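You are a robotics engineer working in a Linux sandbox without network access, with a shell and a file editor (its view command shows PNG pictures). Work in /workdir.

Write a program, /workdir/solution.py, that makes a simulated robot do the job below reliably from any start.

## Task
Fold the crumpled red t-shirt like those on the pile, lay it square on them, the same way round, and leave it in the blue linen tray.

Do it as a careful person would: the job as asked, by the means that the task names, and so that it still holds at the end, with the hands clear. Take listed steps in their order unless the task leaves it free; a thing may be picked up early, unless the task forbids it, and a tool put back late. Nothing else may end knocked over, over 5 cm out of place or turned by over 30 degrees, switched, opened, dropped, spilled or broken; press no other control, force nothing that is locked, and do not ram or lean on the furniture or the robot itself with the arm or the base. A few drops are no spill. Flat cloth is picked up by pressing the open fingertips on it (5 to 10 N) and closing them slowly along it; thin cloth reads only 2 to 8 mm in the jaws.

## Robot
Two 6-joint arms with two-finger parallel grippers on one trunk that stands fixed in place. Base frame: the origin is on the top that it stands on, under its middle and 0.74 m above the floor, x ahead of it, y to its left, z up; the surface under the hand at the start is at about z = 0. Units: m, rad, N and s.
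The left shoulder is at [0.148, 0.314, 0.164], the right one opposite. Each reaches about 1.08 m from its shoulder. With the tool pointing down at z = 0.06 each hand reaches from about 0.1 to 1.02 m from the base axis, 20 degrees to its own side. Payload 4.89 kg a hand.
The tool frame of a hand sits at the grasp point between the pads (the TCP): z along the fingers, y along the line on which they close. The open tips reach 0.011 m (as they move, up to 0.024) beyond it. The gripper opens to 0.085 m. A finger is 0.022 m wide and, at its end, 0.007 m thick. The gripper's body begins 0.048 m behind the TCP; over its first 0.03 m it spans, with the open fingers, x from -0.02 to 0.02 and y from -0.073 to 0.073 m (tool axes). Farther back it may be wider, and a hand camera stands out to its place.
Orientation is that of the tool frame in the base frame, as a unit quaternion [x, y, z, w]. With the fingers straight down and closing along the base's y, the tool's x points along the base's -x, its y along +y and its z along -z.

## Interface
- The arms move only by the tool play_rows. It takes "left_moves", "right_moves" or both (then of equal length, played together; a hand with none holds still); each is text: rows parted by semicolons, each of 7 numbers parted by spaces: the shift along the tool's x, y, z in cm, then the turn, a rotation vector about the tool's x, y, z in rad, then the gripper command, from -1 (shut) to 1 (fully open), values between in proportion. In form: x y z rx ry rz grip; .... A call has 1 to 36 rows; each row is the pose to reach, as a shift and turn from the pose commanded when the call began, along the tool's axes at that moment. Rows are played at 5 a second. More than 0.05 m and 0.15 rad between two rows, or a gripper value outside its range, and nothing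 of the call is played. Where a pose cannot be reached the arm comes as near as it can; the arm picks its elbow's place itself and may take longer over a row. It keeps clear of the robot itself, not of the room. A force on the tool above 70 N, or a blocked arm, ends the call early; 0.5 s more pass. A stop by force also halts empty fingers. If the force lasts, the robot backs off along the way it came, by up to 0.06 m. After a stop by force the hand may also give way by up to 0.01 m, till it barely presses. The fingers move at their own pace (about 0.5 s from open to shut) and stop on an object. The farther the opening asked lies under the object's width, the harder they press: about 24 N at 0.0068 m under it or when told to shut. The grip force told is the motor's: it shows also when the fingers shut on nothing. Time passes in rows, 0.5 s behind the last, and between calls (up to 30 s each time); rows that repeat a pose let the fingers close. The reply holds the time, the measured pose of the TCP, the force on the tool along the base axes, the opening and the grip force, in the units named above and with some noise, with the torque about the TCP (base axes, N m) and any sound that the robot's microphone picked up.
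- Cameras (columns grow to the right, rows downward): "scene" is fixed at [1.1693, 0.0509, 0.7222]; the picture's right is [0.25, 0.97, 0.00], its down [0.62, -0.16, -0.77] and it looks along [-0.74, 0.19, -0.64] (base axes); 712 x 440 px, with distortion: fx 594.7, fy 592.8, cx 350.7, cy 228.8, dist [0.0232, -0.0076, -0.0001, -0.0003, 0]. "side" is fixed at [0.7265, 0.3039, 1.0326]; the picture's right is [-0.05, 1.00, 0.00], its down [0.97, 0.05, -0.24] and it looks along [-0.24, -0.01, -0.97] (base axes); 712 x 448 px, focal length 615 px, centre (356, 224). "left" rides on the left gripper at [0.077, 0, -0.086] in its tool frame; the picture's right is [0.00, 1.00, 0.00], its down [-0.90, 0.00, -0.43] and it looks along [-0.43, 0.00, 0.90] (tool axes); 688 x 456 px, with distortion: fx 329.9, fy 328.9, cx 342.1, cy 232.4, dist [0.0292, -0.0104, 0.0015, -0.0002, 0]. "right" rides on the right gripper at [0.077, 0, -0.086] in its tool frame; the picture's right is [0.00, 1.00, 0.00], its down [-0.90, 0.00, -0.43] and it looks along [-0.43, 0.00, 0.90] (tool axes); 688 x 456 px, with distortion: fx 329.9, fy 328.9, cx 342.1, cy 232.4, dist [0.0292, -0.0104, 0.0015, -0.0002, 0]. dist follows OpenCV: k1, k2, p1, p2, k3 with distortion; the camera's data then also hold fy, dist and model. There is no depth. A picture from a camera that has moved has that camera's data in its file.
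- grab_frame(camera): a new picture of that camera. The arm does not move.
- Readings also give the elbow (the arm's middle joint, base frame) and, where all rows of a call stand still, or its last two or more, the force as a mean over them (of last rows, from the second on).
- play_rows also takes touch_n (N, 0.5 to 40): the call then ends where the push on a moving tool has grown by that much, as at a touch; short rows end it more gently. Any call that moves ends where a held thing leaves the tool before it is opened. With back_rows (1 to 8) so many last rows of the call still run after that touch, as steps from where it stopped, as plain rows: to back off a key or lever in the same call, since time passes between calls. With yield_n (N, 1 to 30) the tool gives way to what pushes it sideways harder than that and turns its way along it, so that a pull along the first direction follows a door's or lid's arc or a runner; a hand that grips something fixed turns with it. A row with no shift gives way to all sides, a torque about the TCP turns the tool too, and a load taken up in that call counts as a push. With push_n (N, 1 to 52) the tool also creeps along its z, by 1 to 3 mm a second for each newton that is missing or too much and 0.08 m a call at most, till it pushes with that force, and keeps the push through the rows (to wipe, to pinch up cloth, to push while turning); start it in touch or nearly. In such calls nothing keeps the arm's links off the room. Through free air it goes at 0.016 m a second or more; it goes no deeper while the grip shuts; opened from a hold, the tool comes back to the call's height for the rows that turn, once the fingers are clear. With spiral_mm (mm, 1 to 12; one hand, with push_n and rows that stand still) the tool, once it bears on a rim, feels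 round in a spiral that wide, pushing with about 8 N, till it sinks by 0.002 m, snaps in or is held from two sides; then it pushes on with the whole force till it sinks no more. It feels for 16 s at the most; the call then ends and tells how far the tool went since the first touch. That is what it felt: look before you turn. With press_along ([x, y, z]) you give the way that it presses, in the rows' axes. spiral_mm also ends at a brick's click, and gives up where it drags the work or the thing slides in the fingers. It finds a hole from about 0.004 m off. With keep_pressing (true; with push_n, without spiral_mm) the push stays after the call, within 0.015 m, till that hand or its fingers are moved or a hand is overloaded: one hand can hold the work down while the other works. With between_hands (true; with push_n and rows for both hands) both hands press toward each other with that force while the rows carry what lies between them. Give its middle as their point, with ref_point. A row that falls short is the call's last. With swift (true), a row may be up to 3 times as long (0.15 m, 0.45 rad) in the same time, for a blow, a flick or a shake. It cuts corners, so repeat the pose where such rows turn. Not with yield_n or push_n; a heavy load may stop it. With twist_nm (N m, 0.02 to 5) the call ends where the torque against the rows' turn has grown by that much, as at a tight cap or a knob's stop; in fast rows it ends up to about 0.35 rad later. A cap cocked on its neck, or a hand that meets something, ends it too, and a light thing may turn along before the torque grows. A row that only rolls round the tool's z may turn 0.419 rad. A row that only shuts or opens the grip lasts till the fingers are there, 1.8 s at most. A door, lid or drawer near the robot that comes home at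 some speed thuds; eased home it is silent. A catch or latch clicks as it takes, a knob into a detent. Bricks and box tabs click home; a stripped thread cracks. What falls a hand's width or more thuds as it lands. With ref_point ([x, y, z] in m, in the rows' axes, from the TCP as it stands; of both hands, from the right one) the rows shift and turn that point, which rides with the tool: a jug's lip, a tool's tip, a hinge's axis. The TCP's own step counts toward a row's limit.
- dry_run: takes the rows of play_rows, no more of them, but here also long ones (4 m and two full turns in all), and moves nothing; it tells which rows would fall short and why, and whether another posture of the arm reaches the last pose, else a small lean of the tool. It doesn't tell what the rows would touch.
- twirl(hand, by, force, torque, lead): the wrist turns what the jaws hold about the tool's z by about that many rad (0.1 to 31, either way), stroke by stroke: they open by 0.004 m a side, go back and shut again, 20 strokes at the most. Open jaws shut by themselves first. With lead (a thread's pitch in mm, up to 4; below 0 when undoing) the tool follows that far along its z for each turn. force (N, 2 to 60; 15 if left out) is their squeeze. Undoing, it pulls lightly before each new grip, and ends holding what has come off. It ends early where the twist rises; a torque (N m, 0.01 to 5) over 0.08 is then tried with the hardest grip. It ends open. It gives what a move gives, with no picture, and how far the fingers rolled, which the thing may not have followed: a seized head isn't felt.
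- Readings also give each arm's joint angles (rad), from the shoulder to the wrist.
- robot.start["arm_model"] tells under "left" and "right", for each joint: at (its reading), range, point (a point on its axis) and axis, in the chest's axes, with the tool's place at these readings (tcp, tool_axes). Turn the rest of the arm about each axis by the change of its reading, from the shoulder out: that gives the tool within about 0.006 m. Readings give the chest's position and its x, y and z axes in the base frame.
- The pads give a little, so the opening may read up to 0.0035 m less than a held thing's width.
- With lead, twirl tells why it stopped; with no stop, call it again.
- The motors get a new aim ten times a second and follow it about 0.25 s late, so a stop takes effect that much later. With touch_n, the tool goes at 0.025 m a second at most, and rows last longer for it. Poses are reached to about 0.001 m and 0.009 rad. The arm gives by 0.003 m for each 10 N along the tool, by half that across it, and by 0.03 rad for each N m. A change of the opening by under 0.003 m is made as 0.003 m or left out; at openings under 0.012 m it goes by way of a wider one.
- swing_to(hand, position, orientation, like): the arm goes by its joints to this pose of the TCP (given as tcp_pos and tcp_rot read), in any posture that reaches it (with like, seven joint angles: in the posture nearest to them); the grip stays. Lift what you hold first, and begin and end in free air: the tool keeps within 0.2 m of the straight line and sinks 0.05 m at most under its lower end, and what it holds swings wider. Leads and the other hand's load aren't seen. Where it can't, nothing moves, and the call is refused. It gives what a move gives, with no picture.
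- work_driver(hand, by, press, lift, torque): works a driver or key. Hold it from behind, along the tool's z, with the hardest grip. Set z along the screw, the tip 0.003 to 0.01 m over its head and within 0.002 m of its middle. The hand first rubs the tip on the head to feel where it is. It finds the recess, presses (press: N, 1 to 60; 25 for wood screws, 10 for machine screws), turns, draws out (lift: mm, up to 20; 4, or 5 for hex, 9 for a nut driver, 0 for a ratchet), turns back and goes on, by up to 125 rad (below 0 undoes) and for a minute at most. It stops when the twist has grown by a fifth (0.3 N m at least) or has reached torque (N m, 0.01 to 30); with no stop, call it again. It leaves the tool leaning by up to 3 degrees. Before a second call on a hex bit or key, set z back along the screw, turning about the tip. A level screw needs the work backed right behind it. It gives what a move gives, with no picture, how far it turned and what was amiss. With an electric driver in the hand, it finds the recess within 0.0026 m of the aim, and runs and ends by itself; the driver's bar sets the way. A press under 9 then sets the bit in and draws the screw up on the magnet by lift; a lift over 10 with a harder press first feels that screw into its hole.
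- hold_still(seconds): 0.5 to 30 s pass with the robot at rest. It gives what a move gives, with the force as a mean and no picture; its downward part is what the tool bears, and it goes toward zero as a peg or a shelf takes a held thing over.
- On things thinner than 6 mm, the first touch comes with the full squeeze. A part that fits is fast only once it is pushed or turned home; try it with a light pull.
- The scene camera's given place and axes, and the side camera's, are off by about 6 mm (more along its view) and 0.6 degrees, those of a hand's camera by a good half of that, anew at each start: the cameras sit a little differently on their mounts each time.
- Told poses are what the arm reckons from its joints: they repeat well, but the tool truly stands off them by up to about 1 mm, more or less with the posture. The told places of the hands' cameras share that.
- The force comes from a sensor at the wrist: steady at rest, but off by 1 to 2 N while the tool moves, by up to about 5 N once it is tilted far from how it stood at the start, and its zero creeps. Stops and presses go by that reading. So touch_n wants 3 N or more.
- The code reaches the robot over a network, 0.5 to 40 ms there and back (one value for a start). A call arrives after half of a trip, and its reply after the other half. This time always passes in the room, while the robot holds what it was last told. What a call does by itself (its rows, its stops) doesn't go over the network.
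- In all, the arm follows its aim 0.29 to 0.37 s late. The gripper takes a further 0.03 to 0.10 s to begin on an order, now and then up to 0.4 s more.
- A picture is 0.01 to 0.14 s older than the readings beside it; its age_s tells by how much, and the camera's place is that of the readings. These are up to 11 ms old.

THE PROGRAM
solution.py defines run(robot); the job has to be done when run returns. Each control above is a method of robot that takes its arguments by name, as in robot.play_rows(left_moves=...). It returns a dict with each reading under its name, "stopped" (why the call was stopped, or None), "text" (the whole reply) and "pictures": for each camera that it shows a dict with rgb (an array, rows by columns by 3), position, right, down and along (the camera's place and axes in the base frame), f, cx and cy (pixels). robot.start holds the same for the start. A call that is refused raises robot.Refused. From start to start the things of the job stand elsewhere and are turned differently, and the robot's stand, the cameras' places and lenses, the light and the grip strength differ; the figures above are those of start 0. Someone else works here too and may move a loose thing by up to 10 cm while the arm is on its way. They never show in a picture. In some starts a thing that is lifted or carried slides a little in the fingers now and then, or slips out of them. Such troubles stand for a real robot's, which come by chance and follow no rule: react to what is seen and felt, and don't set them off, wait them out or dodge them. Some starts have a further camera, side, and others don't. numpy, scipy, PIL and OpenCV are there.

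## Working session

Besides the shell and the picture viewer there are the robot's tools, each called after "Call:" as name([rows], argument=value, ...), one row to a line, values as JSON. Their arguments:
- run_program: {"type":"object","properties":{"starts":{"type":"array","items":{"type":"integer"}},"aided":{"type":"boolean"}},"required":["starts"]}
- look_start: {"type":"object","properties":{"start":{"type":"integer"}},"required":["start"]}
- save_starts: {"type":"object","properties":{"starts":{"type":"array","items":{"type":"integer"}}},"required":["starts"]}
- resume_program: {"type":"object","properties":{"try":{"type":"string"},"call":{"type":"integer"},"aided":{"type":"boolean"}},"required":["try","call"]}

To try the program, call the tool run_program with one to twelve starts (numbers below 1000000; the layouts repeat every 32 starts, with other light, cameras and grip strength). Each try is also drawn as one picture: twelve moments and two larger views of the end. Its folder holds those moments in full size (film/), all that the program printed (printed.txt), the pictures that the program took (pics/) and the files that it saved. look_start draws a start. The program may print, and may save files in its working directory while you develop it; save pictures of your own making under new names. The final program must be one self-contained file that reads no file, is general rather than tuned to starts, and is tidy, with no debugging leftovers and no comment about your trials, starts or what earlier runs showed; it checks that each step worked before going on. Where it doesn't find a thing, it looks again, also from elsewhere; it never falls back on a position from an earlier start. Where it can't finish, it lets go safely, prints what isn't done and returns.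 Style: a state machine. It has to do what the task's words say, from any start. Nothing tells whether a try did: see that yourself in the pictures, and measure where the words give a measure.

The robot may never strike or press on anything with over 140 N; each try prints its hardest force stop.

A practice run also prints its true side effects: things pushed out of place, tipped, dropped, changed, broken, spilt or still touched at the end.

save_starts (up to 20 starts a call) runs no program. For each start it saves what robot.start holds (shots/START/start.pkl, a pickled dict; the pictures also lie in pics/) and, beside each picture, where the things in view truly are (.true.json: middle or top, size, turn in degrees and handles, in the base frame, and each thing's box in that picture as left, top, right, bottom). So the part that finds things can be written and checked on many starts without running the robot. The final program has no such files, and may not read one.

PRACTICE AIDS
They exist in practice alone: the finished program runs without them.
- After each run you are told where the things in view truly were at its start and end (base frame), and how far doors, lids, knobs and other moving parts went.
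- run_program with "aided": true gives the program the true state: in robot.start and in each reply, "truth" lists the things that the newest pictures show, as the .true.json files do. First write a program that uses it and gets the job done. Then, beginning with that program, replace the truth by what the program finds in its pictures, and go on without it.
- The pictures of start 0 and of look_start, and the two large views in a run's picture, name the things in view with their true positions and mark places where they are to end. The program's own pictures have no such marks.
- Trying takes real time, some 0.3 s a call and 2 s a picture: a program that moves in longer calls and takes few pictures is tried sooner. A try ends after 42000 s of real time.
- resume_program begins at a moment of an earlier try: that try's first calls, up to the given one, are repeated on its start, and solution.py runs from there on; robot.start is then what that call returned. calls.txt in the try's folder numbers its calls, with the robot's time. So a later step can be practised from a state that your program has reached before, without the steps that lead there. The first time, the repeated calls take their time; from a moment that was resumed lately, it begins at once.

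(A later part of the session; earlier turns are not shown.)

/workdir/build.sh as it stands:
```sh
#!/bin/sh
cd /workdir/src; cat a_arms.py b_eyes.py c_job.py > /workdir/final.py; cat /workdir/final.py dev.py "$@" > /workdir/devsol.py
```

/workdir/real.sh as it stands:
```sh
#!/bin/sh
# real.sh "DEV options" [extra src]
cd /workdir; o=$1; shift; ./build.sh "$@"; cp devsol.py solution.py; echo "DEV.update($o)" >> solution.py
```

```bash
cd /workdir; cat src/c_job.py | sed -n 330,640p
```

```text
    """Steps that take one holding hand through points, while the other hand goes to rest."""
    steps = [Step(CARRY, {hand: Aim(point, yaw, SHUT)}) for point in points]
    return [Step(CARRY, {**steps[0].aims, OTHER[hand]: rest_aim(OTHER[hand])}, pause), *steps[1:]]


def rest_aim(hand):
    return Aim(BASES[hand] + [0.34, 0, 0.26], 0.0, OPEN)


# ---------------------------------------------------------------- the job

class Job:
    """The state machine: each state does one step and returns the next state."""

    def __init__(self, robot):
        self.robot, self.began = robot, time.monotonic()
        fixed = [p["position"] for name, p in robot.start["pictures"].items() if name not in HANDS]
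        self.room = Room(fixed)
        self.arms = Arms(robot, self.room)
        self.home = self.pile = None
        self.cramped = False
        self.cloth = self.shirt = self.laid = self.side = self.hem = self.packet = self.carriers = None
        self.holder = self.line = self.span = self.option = self.finals = None
        self.expected = HANG_PLACE
        self.corners, self.holds, self.tried = {}, [], []
        self.trailings = self.scoops = self.drapes = self.misses = 0
        self.restart = self.survey
        self.undone = {"folded": "the shirt is not folded on the pile"}

    def late(self, seconds):
        """Whether so many more of the robot's seconds, at the pace so far, would overrun the time allowed."""
        clock = self.arms.reply["clock"] - self.robot.start["clock"]
        return (time.monotonic() - self.began) * (1 + seconds / max(clock, 60)) > TIME_ALLOWED

    # ------------------------------------------------------------ looking

    def look(self, targets, height, keep=(), aside=(0, 0)):
        """Views from above some targets, one for each hand named; the other hand rests or keeps still."""
        for pull, drop, turn in itertools.product((0, 0.08, 0.16, 0.26), (0, 0.07), (PI / 2, 2.3, 0.5)):
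            aims = {hand: rest_aim(hand) for hand in HANDS if hand not in keep}
            for hand, target in targets.items():
                outward = target - BASES[hand][:2]
                place = target + aside - unit(bearing(outward)) * pull * np.sign(length(outward) - 0.4)
                aims[hand] = camera_aim(np.array([*place, height - drop]), target, turn * np.sign(BASES[hand][1]))
            try:
                self.arms.go(Step(FAST, aims), period=2 * PI)
            except NoWay:
                continue
            return [View(self.robot.grab_frame(camera=hand)["pictures"][hand], hand, self.arms) for hand in targets]
        raise NoWay("there is no place to look from")

    def look_around(self, centre, height=0.68, spread=0.17):
        centre = np.clip(centre, [0.3, -0.25], [0.7, 0.3])
        return self.look({"left": centre + [0, spread], "right": centre - [0, spread]}, height)

    def see_cloth(self, height=0.68, spread=0.17):
        """Looks where the shirt is expected, and again from above what shows of it if that is not all."""
        views = self.look_around(self.expected, height, spread)
        if tray_strays(views, self.room):
            self.follow_tray()
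        for centre in ([0.35, 0.2], [0.6, -0.15], None):
            try:
                self.cloth = Cloth(views, self.room)
                if self.cloth.hidden < 0.0005 or centre is None:
                    break
                centre = (self.cloth.centre + centre) / 2
            except Unseen:
                if centre is None:
                    raise
            views += self.look_around(centre)
        self.expected = self.cloth.centre
        return self.cloth

    def see_far_end(self):
        """Finds the place to take the trailing shirt by, from more places along it if need be."""
        hand, line, views = OTHER[self.holder], self.line, []
        for along in (0.2, 0.4, 0.0):
            with suppress(Unseen, NoWay):
                views += self.look({hand: line.world([along, 0])}, 0.6, keep=[self.holder])
                cloth = Cloth(views, self.room)
                tip = cloth.rim[(cloth.rim @ line.x).argmin()]
                if sample(cloth.clear, tip - 0.02 * line.x) > 0.5:
                    return cloth.grasp_near(tip, line.angle + PI, 0.01)
        raise Unseen("the shirt's far end is not in sight")

    def see_tray(self):
        """Finds the tray from above its right side, where the pile does not hide its rim."""
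        for height in (0.62, 0.7, 0.55):
            views = self.look({"left": self.room.tray.origin}, height, aside=(0, -0.09))
            tray, seen = find_tray(views, self.room.tray)
            self.room.tray = Frame(tray.origin, wrap(2 * tray.angle, 2 * self.room.tray.angle) / 2)
            if seen > 0.95:
                break
        return views

    def follow_tray(self):
        """Finds the tray again; if someone else has moved it, it belongs where they put it."""
        before = self.room.tray
        views = self.see_tray()
        tray = self.room.tray
        if length(tray.origin - before.origin) > 0.025:
            self.home, self.pile = (Frame(tray.world(before.local(frame.origin)), frame.angle + tray.angle - before.angle)
                                    for frame in (self.home, self.pile))
        return views

    # ------------------------------------------------------------ handling

    def first(self, choices, legs, **settings):
        """The first of some choices whose legs the arms can serve, with these planned."""
        for choice in choices:
            try:
                return choice, self.arms.plan(*legs(choice), **settings)[1]
            except NoWay:
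                continue
        raise NoWay("the arms cannot make the move")

    def choose(self, options, legs, **settings):
        """The cheapest option whose legs the arms can serve, with these planned."""
        return self.first(sorted(options, key=lambda option: option.cost)[:16], legs, **settings)

    def easiest(self, ways, **settings):
        """The one of some ways to make a move, each given as legs of steps, that strains the arms least, planned."""
        def cost(legs):
            try:
                return self.arms.plan(*legs, **settings)[0]
            except NoWay:
                return np.inf

        return self.arms.plan(*min(ways, key=cost), **settings)[1]

    def stretch(self, limit):
        """Moves the hands apart until the cloth between them is taut; returns their distance."""
        left, right = map(self.arms.point, HANDS)
        angle = bearing(left - right)

        def legs(aside):
            return [[pair_step(0.05, **spaced((left + right)[:2] / 2 + aside * unit(angle), angle, limit, left[2]))]]

        self.arms.follow(self.first((0, 0.025, -0.025, 0.05, -0.05), legs)[1][0], touch_n=4)
        return length(self.arms.point("left") - self.arms.point("right"))

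    def lay(self, option, legs):
        """Follows legs that end with letting go of the shirt, and notes how it should lie."""
        arms = self.arms
        for leg in legs[:-1]:
            arms.follow(leg)
        self.shirt, self.expected = option.frame, option.frame.world(option.layout.cover.mean(0))
        self.laid = np.array([arms.point(hand)[:2] for hand in HANDS])
        self.holds.append(option.hold)
        arms.holding.clear()
        arms.follow(legs[-1])

    def turn_over(self, options):
        """Pinches two places of the lying shirt and turns them over by the cheapest option, which it returns."""
        option, legs = self.choose(options, lambda option: [descent(option.points), *lay_legs(option)],
                                   twists=(0, -0.6, 0.6, PI / 2))
        self.arms.follow(legs[0])
        self.arms.pinch(HANDS, unit(option.frame.angle + option.layout.way))
        self.lay(option, legs[1:])
        return option

    def fold_options(self, shirt, places, targets, arc, cover, hold, cost=0.0):
        """Options for turning two places of the lying shirt over to their targets, with either hand at each."""
        options, way = [], bearing((targets - places).mean(0))
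        for hands in (HANDS, HANDS[::-1]):
            starts, ends = dict(zip(hands, places + PINCH * unit(way))), dict(zip(hands, targets))
            total = cost + sum(effort(**{hand: shirt.world(p[hand]) for hand in HANDS}) for p in (starts, ends))
            points = lifted(dict(zip(hands, shirt.world(places))), 0.002)
            if min(self.room.free(shirt.world(places))) > 0.003:
                options.append(Option(total, Layout(turned_over(starts, ends, *arc), way, cover, 0.045), shirt, hold, points))
        return options

    def move_tray(self, target, tolerance=0.022):
        """Pushes the tray with the left hand's fingertips to a place; past the arm's foot, by way of its home."""
        ends = self.home.local([self.room.tray.origin, target])
        if ends[:, 0].min() < -0.2 and length(ends).min() > 0.03 and length(ends[0] - ends[1]) > 0.2:
            self.move_tray(self.home.origin, 0.03)
        gaps = itertools.cycle((0.01, 0.017, 0.005))
        gap = next(gaps)
        for _ in range(5):
            views = self.see_tray()
            tray = self.room.tray
            if np.abs(tray.local(target)).max() < tolerance:
                return views
            ways, shift = push_ways(tray, tray.local(target), gap)
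            approach, sink, push = self.easiest(ways, period=2 * PI, room=self.room.for_pushing())
            self.arms.follow(approach)
            if self.arms.follow(sink, touch_n=6) and self.arms.lowest("left") > 0.006:
                gap = next(gaps)
                self.arms.go(Step(SLOW, {"left": self.arms.here("left", self.arms.backward("left", 0.12))}),
                             room=self.room.for_pushing())
                continue
            self.arms.follow(push)
            self.room.tray = tray.moved(shift)
        raise Trouble("the tray does not go where it is pushed")

    # ------------------------------------------------------------ what makes a place good for the next step

    def diagonal_goal(self, frames):
        """A doubled shirt should have each end of its fold, and the corner opposite, where the hands can take them."""
        sides = [(frames.world([0, y * self.span / 2]), frames.world([-0.42, y * 0.12])) for y in (-1, 1)]
        return sum(np.minimum(3 * ramp(self.room.free(far), 0.05, -0.05) + 2 * either_way((end, far)), 8)
                   for end, far in sides)

    def open_goal(self, frames, face_up):
        """A shirt that is only spread should lie where the hands can take it again and lay it on its face."""
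        cost = np.full(len(frames.angle), 25.0)
        for corners, options in self.finals.items():
            if options:
                places = [frames.world(grasp_place((kind, -side if face_up else side))) for kind, side in corners]
                grasp = 2 * effort(*places) + sum(ramp(self.room.free(place), 0.05, 0.015) for place in places)
                cost = np.minimum(cost, grasp + options[0].cost + HOLD_COSTS[hold_of(corners)])
        return cost + 8

    def flat_goal(self, frames, corners):
        """A shirt on its face should lie where a side can be folded in; a held shoulder lets its sleeve fall over."""
        costs = []
        for side in [side for side in (1, -1) if ("shoulder", side) not in corners]:
            places = np.array([grasp_place((kind, side)) for kind in ("hem", "sleeve")])
            starts, ends = (frames.world(p[:, None]) for p in (places, folded_places(places, side)))
            cost = either_way(starts, ends) + 2 * ramp(self.room.free(starts), 0.06, 0.012).sum(0)
            open_to = cost < np.inf
            cost[open_to] += self.fold_goal(Frame(frames.origin[open_to], frames.angle[open_to]), side)
            costs.append(cost)
        again = sum((length(frames.world(PRINT) - old.world(PRINT)) < 0.1) & (np.abs(wrap(frames.angle - old.angle)) < 0.3)
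                    for old in self.tried)
        return np.min(costs, 0) + 0.7 * again ** 2

    def fold_goal(self, frames, side):
        """A shirt with one side folded in should lie where its hem can be brought up and its crease be taken."""
        hem = hem_places(side)
        hem, ends = (frames.world(places[:, None]) for places in (hem, raised_places(hem)))
        top = frames.world(np.array([[SHIRT_LENGTH, 0.07], [SHIRT_LENGTH, -0.07], [SHOULDER, side * SIDE_FOLD],
                                     [SHOULDER, -side * SIDE_FOLD]])[:, None])
        cost = either_way(hem, ends) + 2 * ramp(self.room.free(hem), 0.08, 0.015).sum(0)
        return cost + 2 * ramp(self.room.free(top), 0.06, 0.0).sum(0) + self.docks(frames, side)[1].min(0)

    def docks(self, shirts, side):
        """Places for the tray, with the hands that take half folded shirts there, and the cost of each for each shirt."""
        rim = shirts.world(rim_points(folded_outline(side, WAIST), 0.12)[:, None])
        grasps, wrists = (shirts.world(usual_packet(side).grasps[:, None] + [0, side * out]) for out in (0.03, 0.1))
        ways, costs = [], []
        for hands, shift in itertools.product((HANDS, HANDS[::-1]), np.arange(0, 0.4, 0.03)):
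            dock = self.home.moved([0, -shift])
            cost = sum(8 * reach_effort(hand, dock.world(points[hand]), points[hand][2])
                       for _, points in pile_layout(hands, side, usual_packet(side)).stages for hand in HANDS) + 2 * shift + 0.5 * (shift > 0)
            if cost < np.inf or not ways:
                ways.append((dock, hands))
                costs.append(cost + effort(**dict(zip(hands, grasps)))
                             + 3 * ramp(outside_box(dock.local(rim), TRAY_HALF).min(0), 0.07, 0.01)
                             + 3 * ramp(outside_box(dock.local(wrists), TRAY_HALF).min(0), 0.06, 0.01))
        return ways, np.array(costs)

    def plan_drape(self, hands, pile, room):
        points = lifted(dict(zip(hands, self.shirt.world(self.packet.grasps))), 0.0)
        legs = partial(drape_legs, points, -self.side * self.shirt.y, pile_layout(hands, self.side, self.packet), pile)
        return self.first((0.45, 0.2, 0), legs, twists=(0, -0.25, 0.25, -0.45, 0.45), room=room)[1]

    def last_holds(self):
        """Options for laying the shirt on its face, by the corners that the left and the right hand hold."""
        holds = [corners for corners in itertools.permutations(CORNERS, 2) if hold_of(corners)]
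        if self.cramped:
            return {corners: placements(creased_layout(corners), self.room, partial(self.fold_goal, side=corners[0][1]))
                    for corners in holds if hold_of(corners) == ("hem", "shoulder")}
        return {corners: placements(flat_layout(corners), self.room, partial(self.flat_goal, corners=corners))
                for corners in holds}

    def berth(self):
        """Where the tray waits while the shirt is spread: at home, or beside the left arm's foot if room is short."""
        table = self.room.table
        x, y = table.local(BASES["left"]) + [0.06, 0.275]
        return table.world([x, max(y, table.local(self.home.origin)[1])]) if self.cramped else self.home.origin

    def tray_away(self):
        return np.abs(self.room.tray.local(self.berth())).max() > 0.07

    # ------------------------------------------------------------ states

    def survey(self):
        """Finds the table, the tray and the pile."""
        views = self.look_around(np.array([0.45, 0.05]), 0.72, 0.24)
        try:
            self.room.tray = find_tray(views)[0]
        except Unseen:
            views += self.look_around(np.array([0.3, 0.3])) + self.look_around(np.array([0.6, -0.2]))
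            self.room.tray = find_tray(views)[0]
        above = self.see_tray()
        self.pile = find_pile(above, self.room.tray)
        self.room.tray = self.home = Frame(self.room.tray.origin, wrap(2 * self.room.tray.angle, 2 * self.pile.angle) / 2)
        self.room.table, self.room.table_half = find_table(views + above, self.home)
        self.cramped = all(options[0].cost > 60 for options in self.last_holds().values() if options)
        self.restart = self.make_room
        self.cloth = Cloth(views + above, self.room)
        self.expected = self.cloth.centre
        return self.pull_out if self.cloth.area < 0.12 and not self.cramped else self.make_room

    def assess(self):
        """Looks how the shirt lies and chooses what to do with it."""
        try:
            cloth = self.see_cloth()
        except Unseen:
            return self.take_back
        laid, self.laid, self.trailings = self.laid, None, 0
        drawn = laid is not None and self.holds[-1] in HOLD_COSTS
        angles = [self.shirt.angle] if drawn else np.arange(12) * PI / 6
        self.shirt, likeness = cloth.match([OUTLINE] + [fallen(OUTLINE, side) for side in (1, -1) if drawn], angles) if cloth.area > 0.2 else (None, 0)
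        if likeness > (0.7 if drawn else 0.8):
            self.shirt, misfit = cloth.align(self.shirt, BODY_RIM)
            self.corners = {name: cloth.grasp_near(self.shirt.world(place), self.shirt.angle + way, 0.12)
                            for name, (place, way) in CORNERS.items()}
            if not cloth.face_up and not np.any(misfit > np.where(BODY_RIM[:, 0] > 0.5, 0.025, 0.085)):
```

```bash
cd /workdir; cat src/c_job.py | sed -n 640,960p
```

```text
            if not cloth.face_up and not np.any(misfit > np.where(BODY_RIM[:, 0] > 0.5, 0.025, 0.085)):
                return self.fold_side
        else:
            self.corners = cloth.as_laid(laid) if laid is not None else {}
        return self.spread if len(self.corners) > 1 else self.pull_out

    def pull_out(self):
        """Pinches a tip of the heap and lifts it."""
        if self.cloth.area < 0.12:
            self.see_cloth(0.5, 0.13)
        tips = [(self.cloth.grasp_near(tip, way, 0.01), way) for tip, way in self.cloth.tips()]
        hems = [(place, bearing(place - self.cloth.centre)) for (kind, _), place in self.corners.items()
                if kind == "hem" and place is not None]
        choices = [(hem, "left") for hem in hems] + list(itertools.product(tips[self.misses % 3:] + tips, HANDS))
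        choices = [(tip, hand) for tip, hand in choices if self.room.free(tip[0]) > 0.01]

        def legs(choice):
            (place, way), hand = choice
            return reach_steps(hand, place, way, 0.003), swing_steps(hand, [[*(place + self.cloth.centre) / 2, 0.3]], way)

        (_, self.holder), (approach, rise) = self.first(choices, legs, twists=(0, -0.5, 0.5, -1, 1))
        self.arms.follow(approach)
        self.arms.pinch([self.holder])
        self.arms.follow(rise)
        return self.put_down if self.tray_away() else self.trail

    def trail(self):
        """Hangs the shirt from one hand and trails it on the table, so that its lowest corner ends farthest off."""
        hand = self.holder
        self.trailings += 1

        def legs(line):
            points = [[*line.world([x, 0]), z] for x, z in [(-0.08, 0.82), (0.3, 0.52), (0.6, 0.3), (0.7, 0.27)]]
            return [swing_steps(hand, points, bearing(line.world([0.3, 0]) - BASES[hand][:2]), 0.6)]

        self.line, (leg,) = self.first(trail_lines(hand, self.room), legs, twists=(0, -0.8, 0.8, PI / 2), loose=[hand])
        self.arms.follow(leg)
        return self.take_far_end

    def take_far_end(self):
        """Takes the trailing end with the free hand and stretches the shirt between the hands."""
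        arms, hand = self.arms, OTHER[self.holder]
        held = {self.holder: arms.point(self.holder), hand: np.array([*self.see_far_end(), 0.003])}
        span = min(length(held["left"] - held["right"]) + 0.05, 0.74)
        hopeful = span > 0.6 or self.trailings > 2
        down = [Step(step.speed, {hand: step.aims[hand]}) for step in descent(held)]
        hang = carry_steps(held, HANG_PLACE, spaced(HANG_PLACE, PI / 2, span if hopeful else 0.3, 0.62), 0)
        approach, hang = arms.plan(down, hang, twists=(0, -0.8, 0.8, PI / 2), loose=[self.holder])[1]
        arms.follow(approach)
        arms.pinch([hand])
        arms.follow(hang)
        if hopeful:
            self.span = self.stretch(0.82) - 0.025
            if self.span > DIAGONAL or self.trailings > 2:
                return self.lay_open
        return self.let_hang(hand)

    def let_hang(self, hand):
        """Leaves the shirt that both hands hold to one of them."""
        arms = self.arms
        line = arms.point("left") - arms.point("right")
        if length(line) > 0.33:
            arms.go(pair_step(CARRY, **spaced(HANG_PLACE, bearing(line), 0.3, 0.7)))
        arms.release([OTHER[hand]])
        self.holder = hand
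        return self.trail

    def lay_open(self):
        """Lays the shirt down from the two corners by which it is stretched."""
        options = [option._replace(hold="diagonal") for layout in rough_layouts(self.span)
                   for option in placements(layout, self.room, self.diagonal_goal)]
        points = {hand: self.arms.point(hand) for hand in HANDS}
        self.lay(*self.choose(options, partial(hanging_legs, points, HANG_PLACE)))
        return self.assess

    def spread(self):
        """Hangs the shirt from two corners, if it can so that it comes to lie on its face."""
        places = {name: p for name, p in self.corners.items() if p is not None and self.room.free(p) > 0.008}
        self.finals = self.last_holds()
        options = []
        for names, mirror in itertools.product(itertools.permutations(places, 2), (1, -1)):
            hold = hold_of(names)
            cost = effort(*(places[name] for name in names)) + HOLD_COSTS.get(hold, np.inf) + 2 * max(self.holds[-3:].count(hold) - 1, 0)
            if cost < np.inf:
                corners = tuple((kind, side * mirror) for kind, side in names)
                face_up = self.cloth.face_up == (mirror > 0)
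                found = [] if face_up else self.finals.get(corners, [])
                if not found and not self.cramped:
                    found = placements(flat_layout(corners), self.room, partial(self.open_goal, face_up=face_up))
                points = lifted(dict(zip(HANDS, (places[name] for name in names))), 0.003)
                options += [option._replace(cost=cost + option.cost + 0.3 * rank, hold=hold, points=points)
                            for rank, option in enumerate(found)]
        middle = np.clip(self.cloth.centre, HANG_PLACE - [0.06, 0.2], HANG_PLACE + 0.1)
        try:
            self.option, legs = self.choose(
                options, lambda option: [descent(option.points), *hanging_legs(option.points, middle, option, 0.04)],
                twists=(0, -0.7, 0.7, PI / 2))
        except NoWay:
            return self.pull_out
        self.arms.follow(legs[0])
        self.arms.pinch(HANDS)
        self.arms.follow(legs[1])
        return self.draw_flat

    def draw_flat(self):
        """Stretches the hanging shirt and draws it over the table until it lies flat."""
        ends = self.option.layout.stages[0][1]
        span = length(ends["left"] - ends["right"])
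        taut = min(self.stretch(span + 0.04) - 0.015, span + 0.01)
        if taut < span - 0.11:
            return self.let_hang("left")
        options = [self.option._replace(layout=spanned(self.option.layout, width)) for width in (taut, taut - 0.025)]
        self.lay(*self.first(options, lay_legs))
        self.tried.append(self.shirt)
        self.side = int(np.sign(self.option.layout.way))
        return self.fold_hem if self.cramped else self.assess

    def fold_side(self):
        """Folds one side in over the back, by its hem corner and its sleeve."""
        options = []
        for side in (1, -1):
            places = [self.corners[kind, side] for kind in ("hem", "sleeve")]
            if all(place is not None for place in places) and side * self.shirt.local(places[1])[1] > 0.29:
                shirt = self.cloth.straightened(self.shirt, side)
                places = shirt.local(places)
                cost = min(self.fold_goal(Frame([shirt.origin], np.array([shirt.angle])), side)[0], 99)
                options += self.fold_options(shirt, places, folded_places(places, side), (0.27, 0.012),
                                             folded_outline(side, 0), side, cost)
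        try:
            self.side = self.turn_over(options).hold
        except NoWay:
            return self.spread
        return self.fold_hem

    def fold_hem(self):
        """Checks the folded side, and brings the hem up to the shoulders."""
        cloth, side = self.see_cloth(), self.side
        outline = folded_outline(side, 0)
        shirt, likeness = cloth.match([outline, fallen(outline, -side)], [self.shirt.angle])
        self.shirt = shirt = cloth.squared(shirt, side, (0.06, 0.18, 0.3, 0.42, 0.54))
        self.corners = {name: cloth.grasp_near(shirt.world(place), shirt.angle + way, 0.12)
                        for name, (place, way) in CORNERS.items() if name[1] != side}
        if likeness < 0.85 or cloth.face_up or cloth.lettered:
            return self.spread
        places = hem_places(side)
        places[1, 1] = -side * min(cloth.edge(shirt, (0.07, 0), (0, -side)) - 0.025, 0.2)
        places[:, 0] = [0.12 - cloth.edge(shirt, (0.12, y), (-1, 0)) + INSET for y in places[:, 1]]
        try:
            self.turn_over(self.fold_options(shirt, places, raised_places(places), (0.3, 0.018),
                                             folded_outline(side, WAIST), "waist"))
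        except NoWay:
            return self.spread
        self.hem, self.scoops = max(self.laid, key=lambda place: side * shirt.local(place)[1]), 0
        return self.measure

    def measure(self):
        """Checks the half folded shirt and finds the places to take it by."""
        self.restart = self.make_room
        cloth, side = self.see_cloth(0.55, 0.13), self.side
        outline = folded_outline(side, WAIST)
        shirt, likeness = cloth.match([outline, fallen(outline, -side)], [self.shirt.angle])
        if likeness < 0.8:
            raise Trouble("the hem is not folded up neatly")
        angle = np.clip(self.shirt.angle, shirt.angle - 0.07, shirt.angle + 0.07)
        self.shirt = shirt = cloth.squared(Frame(shirt.world(PRINT), angle).moved(-PRINT), side, (0.35, 0.41, 0.47, 0.53, 0.59), 0.02)
        waists = [0.45 - cloth.edge(shirt, (0.45, side * y), (-1, 0)) for y in (0.1, -0.1)]
        grasps = [(x, side * (min(cloth.edge(shirt, (x, 0), (0, side)), SIDE_FOLD + 0.004) - BITE - 0.004 * self.scoops))
                  for x in (shirt.local(self.hem)[0] + 0.018 - 0.012 * self.scoops, waists[0] + 0.042)]
        self.packet = Packet(np.array(grasps), (SHIRT_LENGTH + np.mean(waists)) / 2,
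                             cloth.edge(shirt, (waists[1] + 0.045, 0), (0, -side)))
        return self.fetch_tray

    def fetch_tray(self):
        """Brings the tray to a place where both hands can drape the shirt on its pile."""
        self.follow_tray()
        ways, costs = self.docks(self.shirt, self.side)
        room = copy.copy(self.room)
        for k in np.argsort(costs[:, 0])[:min(np.isfinite(costs).sum(), 10)]:
            room.tray, self.carriers = ways[k]
            try:
                self.plan_drape(self.carriers, room.tray, room)
            except NoWay:
                continue
            self.pile = find_pile(self.move_tray(room.tray.origin), self.room.tray)
            return self.drape
        self.tried += [self.shirt] * 2
        raise NoWay("the arms cannot take the shirt to the pile")

    def drape(self):
        """Lifts the shirt by its folded side and lets it down on the pile in a zigzag that tucks the other side under."""
        arms = self.arms
        approach, peel, *legs = self.plan_drape(self.carriers, self.pile, self.room)
        self.scoops += 1
        if self.scoops < 3:
            self.restart = self.measure
        arms.follow(approach)
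        arms.pinch(HANDS, -self.side * self.shirt.y, 4)
        arms.follow(peel)
        if self.scoops < 3 and (min(map(arms.gap, HANDS)) < FOUR_LAYERS or self.left_behind()):
            arms.follow(Leg(raised(peel.poses[::-1], [0.006]), peel.seconds[-1] - peel.seconds[::-1]))
            arms.release()
            return self.measure
        self.restart = self.make_room
        self.lay(Option(0, Layout([], 0, PILE_OUTLINE), self.pile, "crease"), legs)
        self.drapes += 1
        self.restart = self.check
        return self.check

    def left_behind(self):
        """Whether cloth still lies where the shoulder was before the folded side was peeled off the table."""
        hand = self.carriers[0]
        plan = Plan([View(self.robot.grab_frame(camera=hand)["pictures"][hand], hand, self.arms)], 0.006)
        spot = self.shirt.world(inner_points(box([0.04, 0.02]), 0.005) + [0.56, self.side * 0.11])
        return sample(plan.red, spot).mean() > 0.5 * sample(plan.seen, spot).mean()

    def check(self):
        """Looks whether the shirt lies square on the pile; if not, and while there is time, it is folded anew."""
        flaws = packet_flaws(self.follow_tray(), self.pile)
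        worst = max(flaws, key=flaws.get)
        if flaws[worst] < 0.9 + 0.1 * self.drapes:
            del self.undone["folded"]
        elif self.drapes == ROUNDS or self.late(ROUND):
            self.undone["folded"] = f"the shirt lies on the pile, but {worst}"
        else:
            print(f"check: {worst}")
            self.restart = self.make_room
            return self.take_back
        return self.finish

    def take_back(self):
        """Feels for the shirt on the pile, pinches it and lifts it off."""
        arms = self.arms
        spots = np.roll([(-0.1, -0.08), (0.0, 0.0), (0.1, 0.08), (0.1, -0.08), (-0.1, 0.08)], -self.misses, 0)

        def legs(choice):
            place, hand = choice
            down = reach_steps(hand, place, self.pile.angle, PILE_TOP + 0.05)
            sink = Step(0.1, {hand: down[-1].aims[hand]._replace(point=[*place, PILE_TOP + 0.003])})
            return down, [sink], swing_steps(hand, [[*place, 0.3]], self.pile.angle)

        (_, hand), (approach, sink, rise) = self.first(itertools.product(self.pile.world(spots), HANDS), legs,
                                                       room=self.room.for_pushing())
        arms.follow(approach)
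        arms.follow(sink, touch_n=4)
        arms.pinch([hand])
        arms.follow(rise)
        return self.put_down

    def put_down(self):
        """Lets the shirt down in a heap where the table has the most room."""
        arms = self.arms
        hand = max(arms.holding, key=lambda holder: arms.point(holder)[2])
        if len(arms.holding) > 1:
            arms.release([OTHER[hand]])
        places = np.unique(PLACES.origin, axis=0)
        cost = reach_effort(hand, places, 0.6) + length(places - HANG_PLACE) - 20 * np.minimum(self.room.free(places), 0.25)

        def legs(choice):
            place, height = choice
            above = arms.point(hand)[:2] + 0.2 * (place - arms.point(hand)[:2])
            return [swing_steps(hand, [[*above, height], [*place, height], [*place, 0.14]], arms.pose[hand][YAW])]

        (self.expected, _), (leg,) = self.first(itertools.product(places[np.argsort(cost)[:40:8]], (0.72, 0.55, 0.4)), legs,
                                                twists=(0, -0.8, 0.8, PI / 2), loose=[hand])
        arms.follow(leg)
        arms.release([hand])
        return self.restart

    def make_room(self):
        """Pushes the tray out of the way of the spreading."""
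        if self.tray_away():
            self.follow_tray()
            self.move_tray(self.berth(), 0.07)
        return self.assess

    def finish(self):
        """Puts the tray back and takes the hands away."""
        self.restart = self.finish
        if self.home is not None and length(self.room.tray.origin - self.home.origin) > 0.022:
            self.undone["tray"] = "the tray is not back in its place"
            self.move_tray(self.home.origin)
        self.undone.pop("tray", None)
        self.arms.go(Step(FAST, {hand: rest_aim(hand) for hand in HANDS}), period=2 * PI)

    def recover(self):
        """Goes on with the shirt if one hand still holds it aloft; otherwise lets go and begins again with a look."""
        arms = self.arms
        self.laid = None
        aloft = [hand for hand in arms.holding if arms.point(hand)[2] > 0.15]
        if not aloft or self.misses > PATIENCE:
            arms.release()
            return self.restart
        if len(aloft) > 1 or self.trailings > 3 or self.tray_away():
            return self.put_down
        self.holder = aloft[0]
        arms.release([OTHER[self.holder]])
        return self.trail

    def step(self, state):
        """Runs a state and returns the next one, or nothing once the job has ended."""
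        beginnings = self.survey, self.make_room, self.assess, self.spread, self.take_back
        if state in beginnings and (self.late(ENDING) or self.misses >= PATIENCE):
            return self.finish
        try:
            return state()
        except Exception as trouble:
            print(f"{state.__name__}: {trouble}")
            self.misses += 1
            return self.recover if self.misses < PATIENCE + 5 else None


def run(robot):
    job = Job(robot)
    state = job.survey
    while state:
        state = job.step(state)
    print("not done: " + "; ".join(job.undone.values()) if job.undone else "the shirt lies folded on the pile")
```

```bash
cd /workdir; cat src/dev.py; time sim/many.sh "states=11 max_miss=2 every=9 'flat=(0.5,-0.06,-100,-1)'" 1 2
```

```text
# ================================================================ development wrapper
import time as _time, pickle as _pickle, os as _os, traceback as _tb
DEV = dict(stop=None, resume=None, max_miss=1, states=30)
class _Log:
    f=None; n=0; t0=_time.time(); dir='.'; robot=None; calls=0; clock=0
def _say(*a):
    m=' '.join(str(x) for x in a)
    if _Log.f is None: _Log.f=open(_Log.dir+'/log.txt','a')
    _Log.f.write(f'{_time.time()-_Log.t0:5.0f}s t={_Log.clock:5.1f} #{_Log.calls} {m}\n'); _Log.f.flush()
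def _r(v,n=3): return np.round(np.asarray(v,float),n).tolist()
def _fr(f): return f'({f.origin[0]:.3f},{f.origin[1]:.3f},{math.degrees(f.angle):.1f})'
class _Spy:
    def __init__(s,r): s.r=r; s.start=r.start; s.Refused=r.Refused
    def __getattr__(s,name):
        def call(**k):
            o=getattr(s.r,name)(**k); _Log.calls+=1; _Log.clock=o.get('clock',_Log.clock)
            if name!='grab_frame':
                m=name[:4]+' '+','.join(a for a in k if 'moves' not in a and a!='swift')
                for h in HANDS: m+=f" | {_r(o[h+'_tcp_pos'])} F{_r(o[h+'_force'],1)} g{o[h+'_finger_gap']}"
                if o['stopped']: m+=' STOP '+o['stopped'][:80]
                for l in o['text'].split('\n'):
                    if 'reach' in l or 'sound' in l or 'heard' in l: m+='\n      ! '+l[:220]
                _say(' ',m)
                if DEV.get('film') and name=='play_rows' and min(o['left_finger_gap'],o['right_finger_gap'])<0.02 and 'push_n' not in k:
                    f=s.r.grab_frame(camera='scene'); _Log.calls+=1; cv2.imwrite(f"{_Log.dir}/c{_Log.calls:03d}_{_last.get('state','')}.jpg",(255*(f['pictures']['scene']['rgb'][:,:,::-1]/255.)**0.7).astype(np.uint8),[1,85])
            for t in o.get('truth',None) or []:
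                if name=='grab_frame' and t['name']=='red staff t-shirt': _last['truth']=t
                if name=='grab_frame' and t['name']=='red staff t-shirt' and 'neck' in t and t['neck']!=getattr(s,'neck',0): s.neck=t['neck']; _say('    truth open',t['lies_open'],'neck',t['neck'],'own',t['own_corners'],'top',t['top_z']); _last.get('state')=='check' and _say('    TRUTH',[x for x in o['truth'] if 'shirt' in x['name']])
            return o
        return call
def _px(p): return ((np.asarray(p)[...,:2]-CORNER)/CELL)[...,::-1].round().astype(np.int32)
_last={}
def _show(tag,views=None,z=0.006,lines=(),dots=(),mask=None):
    views=views or _last['views']; im=np.zeros((*GRID.shape[:2],3),np.float32); n=np.zeros(GRID.shape[:2],np.float32)
    for v in views: c,k=v.from_above(z); im+=c*k[...,None]; n+=k
    im=(np.clip(im/np.maximum(n,1)[...,None]*0.9,0,1)**0.75*255).astype(np.uint8)
    if mask is not None: cv2.drawContours(im,cv2.findContours(mask.astype(np.uint8),0,1)[0],-1,(255,255,0),1)
    for l in lines: cv2.polylines(im,[_px(l)],True,(0,255,255),1)
    for d in dots:
        if d is not None: cv2.circle(im,tuple(map(int,_px(d))),3,(0,255,0),-1)
    im=np.ascontiguousarray(im[::-1,::-1][70:520,100:660]); cv2.putText(im,tag,(4,16),0,0.55,(255,128,0),2); _Log.n+=1
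    cv2.imwrite(f'{_Log.dir}/d{_Log.n:02d}_{tag.split()[0]}.jpg',im[:,:,::-1],[1,88])
def _wrap(owner,name,after):
    f=getattr(owner,name) if not isinstance(owner,dict) else owner[name]
    def g(*a,**k):
        o=f(*a,**k); after(o,*a,**k); return o
    g.__name__=name
    if isinstance(owner,dict): owner[name]=g
    else: setattr(owner,name,g)
def _cloth(o,s,views,room): _last.update(views=list(views),cloth=s,room=room,lines=[],dots=[],tag=''); _say(f'  cloth area {s.area:.3f} hidden {s.hidden:.4f} up {s.face_up} letters {s.lettered} at {_r(s.centre)}')
def _match(o,s,outline,angles): _last['lines'].append(o[0].world(outline[0])); _last['tag']+=f' {o[1]:.2f}'; _say(f'  match {_fr(o[0])} iou {o[1]:.3f}')
def _laid(o,s,ends): _last['dots']+=list(o.values()); _say('  as_laid',{k:v is not None and _r(v) for k,v in o.items()})
def _flush(tag):
    if _last.get('cloth') is not None and _last.get('tag') is not None:
        r=_last['room']; _show(tag+_last['tag'],lines=_last['lines']+[r.table.world(box(r.table_half)),r.tray.world(box(TRAY_HALF))],dots=_last['dots'],mask=_last['cloth'].mask); _last['tag']=None
def _pinch(s,hands,*a,**k):
    if _last.get('dots') is not None: _last['dots']+=[s.point(h) for h in hands]
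    _flush(_last.get('state','')); return _pinch0(s,hands,*a,**k)
_pinch0=Arms.pinch; Arms.pinch=_pinch
_c0=Cloth.__init__
def _c1(s,*a): _flush(_last.get('state','')) if _last.get('lines') else None; _c0(s,*a); _cloth(None,s,*a)
Cloth.__init__=_c1
def _tagged(f):
    def g(*a,**k):
        if _last.get('tag') is None: _last['tag']=''
        return f(*a,**k)
    return g
def _dbl(o,s,ends):
    _say(f'  doubled iou {o[0]:.3f} pleats {o[3]:.3f}')
    if o[1] is not None: _last['tag']+=f' d{o[0]:.2f}'; q=o[1].local(np.vstack([np.linspace(a,b,8) for a,b in zip(OUTLINE,np.roll(OUTLINE,-1,0))])); q[:,1]=np.maximum(abs(q[:,1])-o[3],0); _last['lines']=[o[2].world(q)]
_wrap(Cloth,'doubled',_tagged(_dbl)); _wrap(Cloth,'match',_tagged(_match)); _wrap(Cloth,'as_laid',_laid)
_wrap(Cloth,'align',_tagged(lambda o,s,f,p:(_last['lines'].append(o[0].world(p)),_say(f'  align {_fr(o[0])} mm',np.nan_to_num(o[1]*1000,nan=-1).round().astype(int).tolist())))); _wrap(Cloth,'edge',lambda o,s,f,p,w:_say(f'  edge from {_r(p)} way {w}: {o:.3f}'))
_wrap(Cloth,'squared',_tagged(lambda o,s,f,sd,st,*a:(_last['lines'].append(o.world(folded_outline(sd,0 if st[0]<0.2 else WAIST))),_say(f'  squared {_fr(o)} side {sd}'))))
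_wrap(Cloth,'straightened',lambda o,s,f,sd:_say(f'  straight {_fr(o)} side {sd}')); _wrap(globals(),'packet_flaws',lambda o,v,p:_say('  flaws',{k:round(float(x),2) for k,x in o.items()})); _wrap(globals(),'tray_strays',lambda o,v,r:o and _say('  TRAY STRAYS'))
_wrap(globals(),'find_tray',lambda o,v,*a:_say('  tray',_fr(o[0]),f'seen {o[1]:.2f}'))
_wrap(globals(),'find_pile',lambda o,v,t:(_say('  pile',_fr(o)),_show('pile',v,PILE_TOP,[o.world(PILE_OUTLINE)])))
_wrap(globals(),'find_table',lambda o,v,t:(_say('  table',_fr(o[0]),_r(o[1])),_show('table',v,0,[o[0].world(box(o[1])),t.world(box(TRAY_HALF))])))
def _looked(o,*a,**k):
    _last.update(seen=o)
    if DEV.get('raw') and _last.get('state')=='take_far_end': cv2.imwrite(f"{_Log.dir}/r{_Log.calls:03d}_far.jpg",(o[0].picture['rgb'][:,:,::-1]*(0.6+0.4*o[0].layers[...,3:])).astype(np.uint8))
    if DEV.get('raw') and _last.get('state') in('survey','fold_hem','measure','check','finish','fetch_tray'):
        for i,v in enumerate(o):
            n=f"{_Log.dir}/r{_Log.calls:03d}_{_last['state']}{i}"; cv2.imwrite(n+'.jpg',v.picture['rgb'][:,:,::-1],[1,95]); _pickle.dump(({k:x for k,x in v.picture.items() if k!='rgb'},cv2.imencode('.png',v.layers[...,3].astype(np.uint8))[1]),open(n+'.pkl','wb'))
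_wrap(Job,'look',_looked)
_lb0=Job.left_behind
def _lb(s):
    _last['truth']=None; _V=View.__init__; got=[]
    def v(o,*a): _V(o,*a); got.append(o)
    View.__init__=v; r=_lb0(s); View.__init__=_V; spot=s.shirt.world(box([0.04,0.02])+[0.56,s.side*0.11])
    _show('peel',got,0.006,[spot,s.shirt.world(folded_outline(s.side,WAIST))]); n=f"{_Log.dir}/r{_Log.calls:03d}_peel0"; cv2.imwrite(n+'.jpg',got[0].picture['rgb'][:,:,::-1],[1,95])
    _pickle.dump(({k:x for k,x in got[0].picture.items() if k!='rgb'},cv2.imencode('.png',got[0].layers[...,3].astype(np.uint8))[1]),open(n+'.pkl','wb'))
    t=_last['truth']; _say('  left_behind',r,'scoop',BITE,TILT,SWEEP,'truth',t and t.get('neck'))
    if r and DEV.get('scoops'): globals().update(zip(('BITE','TILT','SWEEP'),DEV['scoops'][s.scoops%len(DEV['scoops'])]))
    return r
Job.left_behind=_lb
def print(*a):
    import sys; e=sys.exc_info()[1]; _say('TROUBLE',*a)
    if e is not None and not isinstance(e,Trouble): _say(_tb.format_exc())
def run(robot):
    robot=_Spy(robot); job=Job(robot); state=job.survey
    if DEV['resume']:
        c=np.array(robot.start['left_tcp_pos']+robot.start['right_tcp_pos']); import glob
        S=[_pickle.load(open(f,'rb')) for p in DEV['resume'] for f in glob.glob(p)]; S=min(S,key=lambda d:np.abs(d['at']-c).max())
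        F=lambda v:Frame(*v[1:]) if isinstance(v,tuple) and len(v)==3 and isinstance(v[0],str) and v[0]=='F' else v
        job.__dict__.update({k:F(v) for k,v in S['job'].items()}); job.room.__dict__.update({k:F(v) for k,v in S['room'].items()})
        job.packet=job.packet and Packet(*job.packet); job.arms.pose=S['pose']; job.arms.holding=S['holding']; job.arms.read(robot.start); job.restart=job.make_room; state=getattr(job,S['state']); _Log.calls=S['calls']
        if S['cloth']: job.cloth=Cloth.__new__(Cloth); job.cloth.__dict__.update(S['cloth']); job.cloth.evidence=1.0*job.cloth.mask-job.cloth.clear
    DEV.get('setup',lambda j:None)(job); seen=set()
    for _ in range(DEV['states']):
        name=state.__name__; _say('STATE',name); _last['state']=name
        P=lambda d:{k:('F',v.origin,v.angle) if isinstance(v,Frame) else tuple(v) if isinstance(v,Packet) else v for k,v in d.items() if k not in('robot','room','arms','cloth','finals','option','restart','tried')}
        o=job.arms.reply
        _pickle.dump(dict(at=np.array(list(o['left_tcp_pos'])+list(o['right_tcp_pos'])),job=P(job.__dict__),room=P(job.room.__dict__),pose=job.arms.pose,holding=job.arms.holding,state=name,calls=_Log.calls,
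                          cloth=job.cloth and {k:v for k,v in job.cloth.__dict__.items() if k!='evidence'}),open(f'{_Log.dir}/s{_Log.calls:03d}_{name}.pkl','wb'))
        if name==DEV['stop'] or _Log.clock>DEV.get('tmax',1e9) and name in('pull_out','trail','spread','recover'): break
        if name==DEV.get('stop2') and name in seen: break
        seen.add(name); m=job.misses; state=job.step(state)
        if name=='check':
            _show('check',_last['seen'],0.06,[job.pile.world(PILE_OUTLINE)])
            if DEV.get('redo') and state==job.finish and DEV['redo'](job,robot): job.undone['folded']='x'; job.restart=job.make_room; state=job.take_back; DEV.update(redo=None,stop='pull_out')
        if state is None or job.misses>DEV['max_miss']: break
    _flush('end'); _say('END'); _Log.f.close(); _Log.f=None
1 44s t=76 (np.False_, 'tray 0.303 edges(near far right left) [-3.9 -2.9 -0.9  2.4] fill 0.85 neck [-0.075 -0.033  0.073] up True top 0.082') []
   survey make_room assess spread draw_flat assess fold_side fold_hem measure fetch_tray drape
2 50s t=80 (np.False_, 'tray 0.303 edges(near far right left) [-5.2 -1.4 -1.1  1.8] fill 0.88 neck [-0.056 -0.002  0.066] up True top 0.086') []
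   survey make_room assess spread draw_flat assess fold_side fold_hem measure fetch_tray drape
real	0m52.283s
user	1m33.318s
sys	0m1.927s
```

```bash
cd /workdir; ls runs; ./real.sh "max_miss=6,states=80,film=1,raw=1"; echo "TIME_ALLOWED=12500" >> solution.py; tail -3 solution.py; python3 -c "import solution"
```

```text
003_start18
004_start13
004_start18
004_start8
005_start0
005_start1
005_start12
005_start13
005_start17
005_start18
005_start2
005_start25
005_start26
005_start3
005_start7
005_start8
006_start1
006_start13
006_start22
006_start4
007_start0
007_start1
007_start13
007_start22
008_start0
008_start1
008_start22
008_start7
009_start12
009_start2
009_start21
009_start3
010_start12
011_start3
012_start0
012_start21
012_start3
012_start7
013_start11
013_start13
013_start7
013_start8
014_start33
014_start34
014_start37
014_start46
    _flush('end'); _say('END'); _Log.f.close(); _Log.f=None
DEV.update(max_miss=6,states=80,film=1,raw=1)
TIME_ALLOWED=12500
```

Call:
run_program(starts=[38,42,47,48], aided=false)

```text
start 38: the program ran to its end; ended at 248 s after 125 calls; force stops 0; side effects: none; picture: runs/015_start38/film.png
truly, at the start (base frame, m): blue linen tray inside top [0.587, 0.434, 0.004], turned 91.0 degrees; red staff t-shirt middle [0.648, 0.033, 0.039], its own corners (two of the hem, then the upper outer ends) [[0.751, -0.05, 0.002], [0.685, 0.0, 0.002], [0.682, 0.093, 0.001], [0.683, -0.108, 0.001]], the middle of its top edge [0.537, 0.082, 0.002], 14% lying open; folded staff t-shirt middle [0.589, 0.43, 0.033], turned 92.0 degrees; folded staff t-shirt middle [0.581, 0.433, 0.013], turned 91.0 degrees; blue linen tray middle [0.587, 0.434, 0.005], turned 91.0 degrees; burger press plunger middle [0.44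, 0.77, 0.302], slid to -0.0 (shut 0.0, open 0.085)
truly, at the end (base frame, m): blue linen tray inside top [0.579, 0.431, 0.004], turned 93.0 degrees; red staff t-shirt middle [0.615, 0.443, 0.054], its own corners (two of the hem, then the upper outer ends) [[0.488, 0.335, 0.045], [0.47, 0.533, 0.052], [0.558, 0.391, 0.052], [0.601, 0.468, 0.044]], the middle of its top edge [0.43, 0.418, 0.045], 31% lying open; burger press plunger middle [0.44, 0.77, 0.302], slid to -0.0 (shut 0.0, open 0.085)
truly, parts that move: burger press plunger slides from 0 (shut) to 85 (open) mm: -0 at the start, -0 to -0 on the way, -0 at the end; fork drawer slides from 0 (shut) to 352 (open) mm: 0 at the start, 0 to 0 on the way, 0 at the end; towel drawer slides from 0 (shut) to 352 (open) mm: 0 at the start, 0 to 0 on the way, 0 at the end

start 42: the program ran to its end; ended at 216 s after 108 calls; force stops 0; side effects: none; picture: runs/015_start42/film.png
truly, at the start (base frame, m): blue linen tray inside top [0.582, 0.439, 0.004], turned 90.0 degrees; red staff t-shirt middle [0.614, 0.038, 0.039], its own corners (two of the hem, then the upper outer ends) [[0.735, -0.016, 0.002], [0.659, 0.015, 0.002], [0.633, 0.105, 0.001], [0.683, -0.089, 0.001]], the middle of its top edge [0.494, 0.058, 0.002], 14% lying open; folded staff t-shirt middle [0.583, 0.435, 0.033], turned 91.0 degrees; folded staff t-shirt middle [0.575, 0.439, 0.013], turned 90.0 degrees; blue linen tray middle [0.582, 0.439, 0.005], turned 90.0 degrees; burger press plunger middle [0.44, 0.77, 0.302], slid to -0.0 (shut 0.0, open 0.085)
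truly, at the end (base frame, m): blue linen tray inside top [0.579, 0.435, 0.004], turned 89.0 degrees; red staff t-shirt middle [0.601, 0.442, 0.056], its own corners (two of the hem, then the upper outer ends) [[0.468, 0.392, 0.045], [0.469, 0.544, 0.046], [0.551, 0.401, 0.066], [0.565, 0.444, 0.047]], the middle of its top edge [0.43, 0.453, 0.045], 30% lying open; burger press plunger middle [0.44, 0.77, 0.302], slid to -0.0 (shut 0.0, open 0.085)
truly, parts that move: burger press plunger slides from 0 (shut) to 85 (open) mm: -0 at the start, -0 to -0 on the way, -0 at the end; towel drawer slides from 0 (shut) to 352 (open) mm: 0 at the start, 0 to 0 on the way, 0 at the end

start 47: the program ran to its end; ended at 259 s after 124 calls; force stops 0; side effects: none; picture: runs/015_start47/film.png
truly, at the start (base frame, m): blue linen tray inside top [0.623, 0.484, 0.004], turned 90.0 degrees; red staff t-shirt middle [0.63, 0.102, 0.039], its own corners (two of the hem, then the upper outer ends) [[0.759, 0.073, 0.002], [0.678, 0.089, 0.002], [0.635, 0.171, 0.001], [0.723, -0.009, 0.001]], the middle of its top edge [0.509, 0.097, 0.002], 14% lying open; folded staff t-shirt middle [0.624, 0.48, 0.033], turned 91.0 degrees; folded staff t-shirt middle [0.616, 0.483, 0.013], turned 90.0 degrees; blue linen tray middle [0.623, 0.484, 0.005], turned 90.0 degrees; burger press plunger middle [0.49, 0.82, 0.302], slid to -0.0 (shut 0.0, open 0.085)
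truly, at the end (base frame, m): blue linen tray inside top [0.62, 0.478, 0.004], turned 90.0 degrees; red staff t-shirt middle [0.655, 0.484, 0.053], its own corners (two of the hem, then the upper outer ends) [[0.519, 0.382, 0.045], [0.5, 0.569, 0.049], [0.605, 0.436, 0.052], [0.613, 0.499, 0.044]], the middle of its top edge [0.471, 0.474, 0.045], 32% lying open; burger press plunger middle [0.49, 0.82, 0.302], slid to -0.0 (shut 0.0, open 0.085)
truly, parts that move: burger press plunger slides from 0 (shut) to 85 (open) mm: -0 at the start, -0 to -0 on the way, -0 at the end

start 48: the program ran to its end; ended at 272 s after 128 calls; force stops 0; side effects: none; picture: runs/015_start48/film.png
truly, at the start (base frame, m): blue linen tray inside top [0.56, 0.481, 0.004], turned 95.0 degrees; red staff t-shirt middle [0.688, 0.089, 0.039], its own corners (two of the hem, then the upper outer ends) [[0.78, -0.006, 0.002], [0.72, 0.051, 0.002], [0.73, 0.144, 0.001], [0.704, -0.055, 0.001]], the middle of its top edge [0.584, 0.152, 0.002], 14% lying open; burger press plunger middle [0.49, 0.82, 0.302], slid to -0.0 (shut 0.0, open 0.085); folded staff t-shirt middle [0.562, 0.477, 0.033], turned 96.0 degrees; folded staff t-shirt middle [0.556, 0.475, 0.013], turned 94.0 degrees; blue linen tray middle [0.56, 0.481, 0.005], turned 95.0 degrees; salad spinner lid middle [0.205, 0.855, 0.255], turned to -0.0 degrees (shut 0.0, open 105.0); salad spinner basket middle [0.2, 0.855, 0.169], turned to -0.0 degrees (shut 0.0, open 360.0); salad spinner middle [0.191, 0.855, 0.187], turned 90.0 degrees
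truly, at the end (base frame, m): blue linen tray inside top [0.557, 0.48, 0.004], turned 95.0 degrees; red staff t-shirt middle [0.581, 0.498, 0.053], its own corners (two of the hem, then the upper outer ends) [[0.465, 0.44, 0.045], [0.42, 0.55, 0.048], [0.531, 0.439, 0.056], [0.516, 0.522, 0.044]], the middle of its top edge [0.398, 0.483, 0.045], 30% lying open; burger press plunger middle [0.49, 0.82, 0.302], slid to -0.0 (shut 0.0, open 0.085); folded staff t-shirt middle [0.558, 0.481, 0.033], turned 96.0 degrees
truly, parts that move: burger press plunger slides from 0 (shut) to 85 (open) mm: -0 at the start, -0 to -0 on the way, -0 at the end; salad spinner lid turns from 0 (shut) to 105 (open) degrees: -0 at the start, -0 to -0 on the way, -0 at the end; salad spinner basket turns from 0 (shut) to 360 (open) degrees: -0 at the start, -0 to -0 on the way, -0 at the end
```

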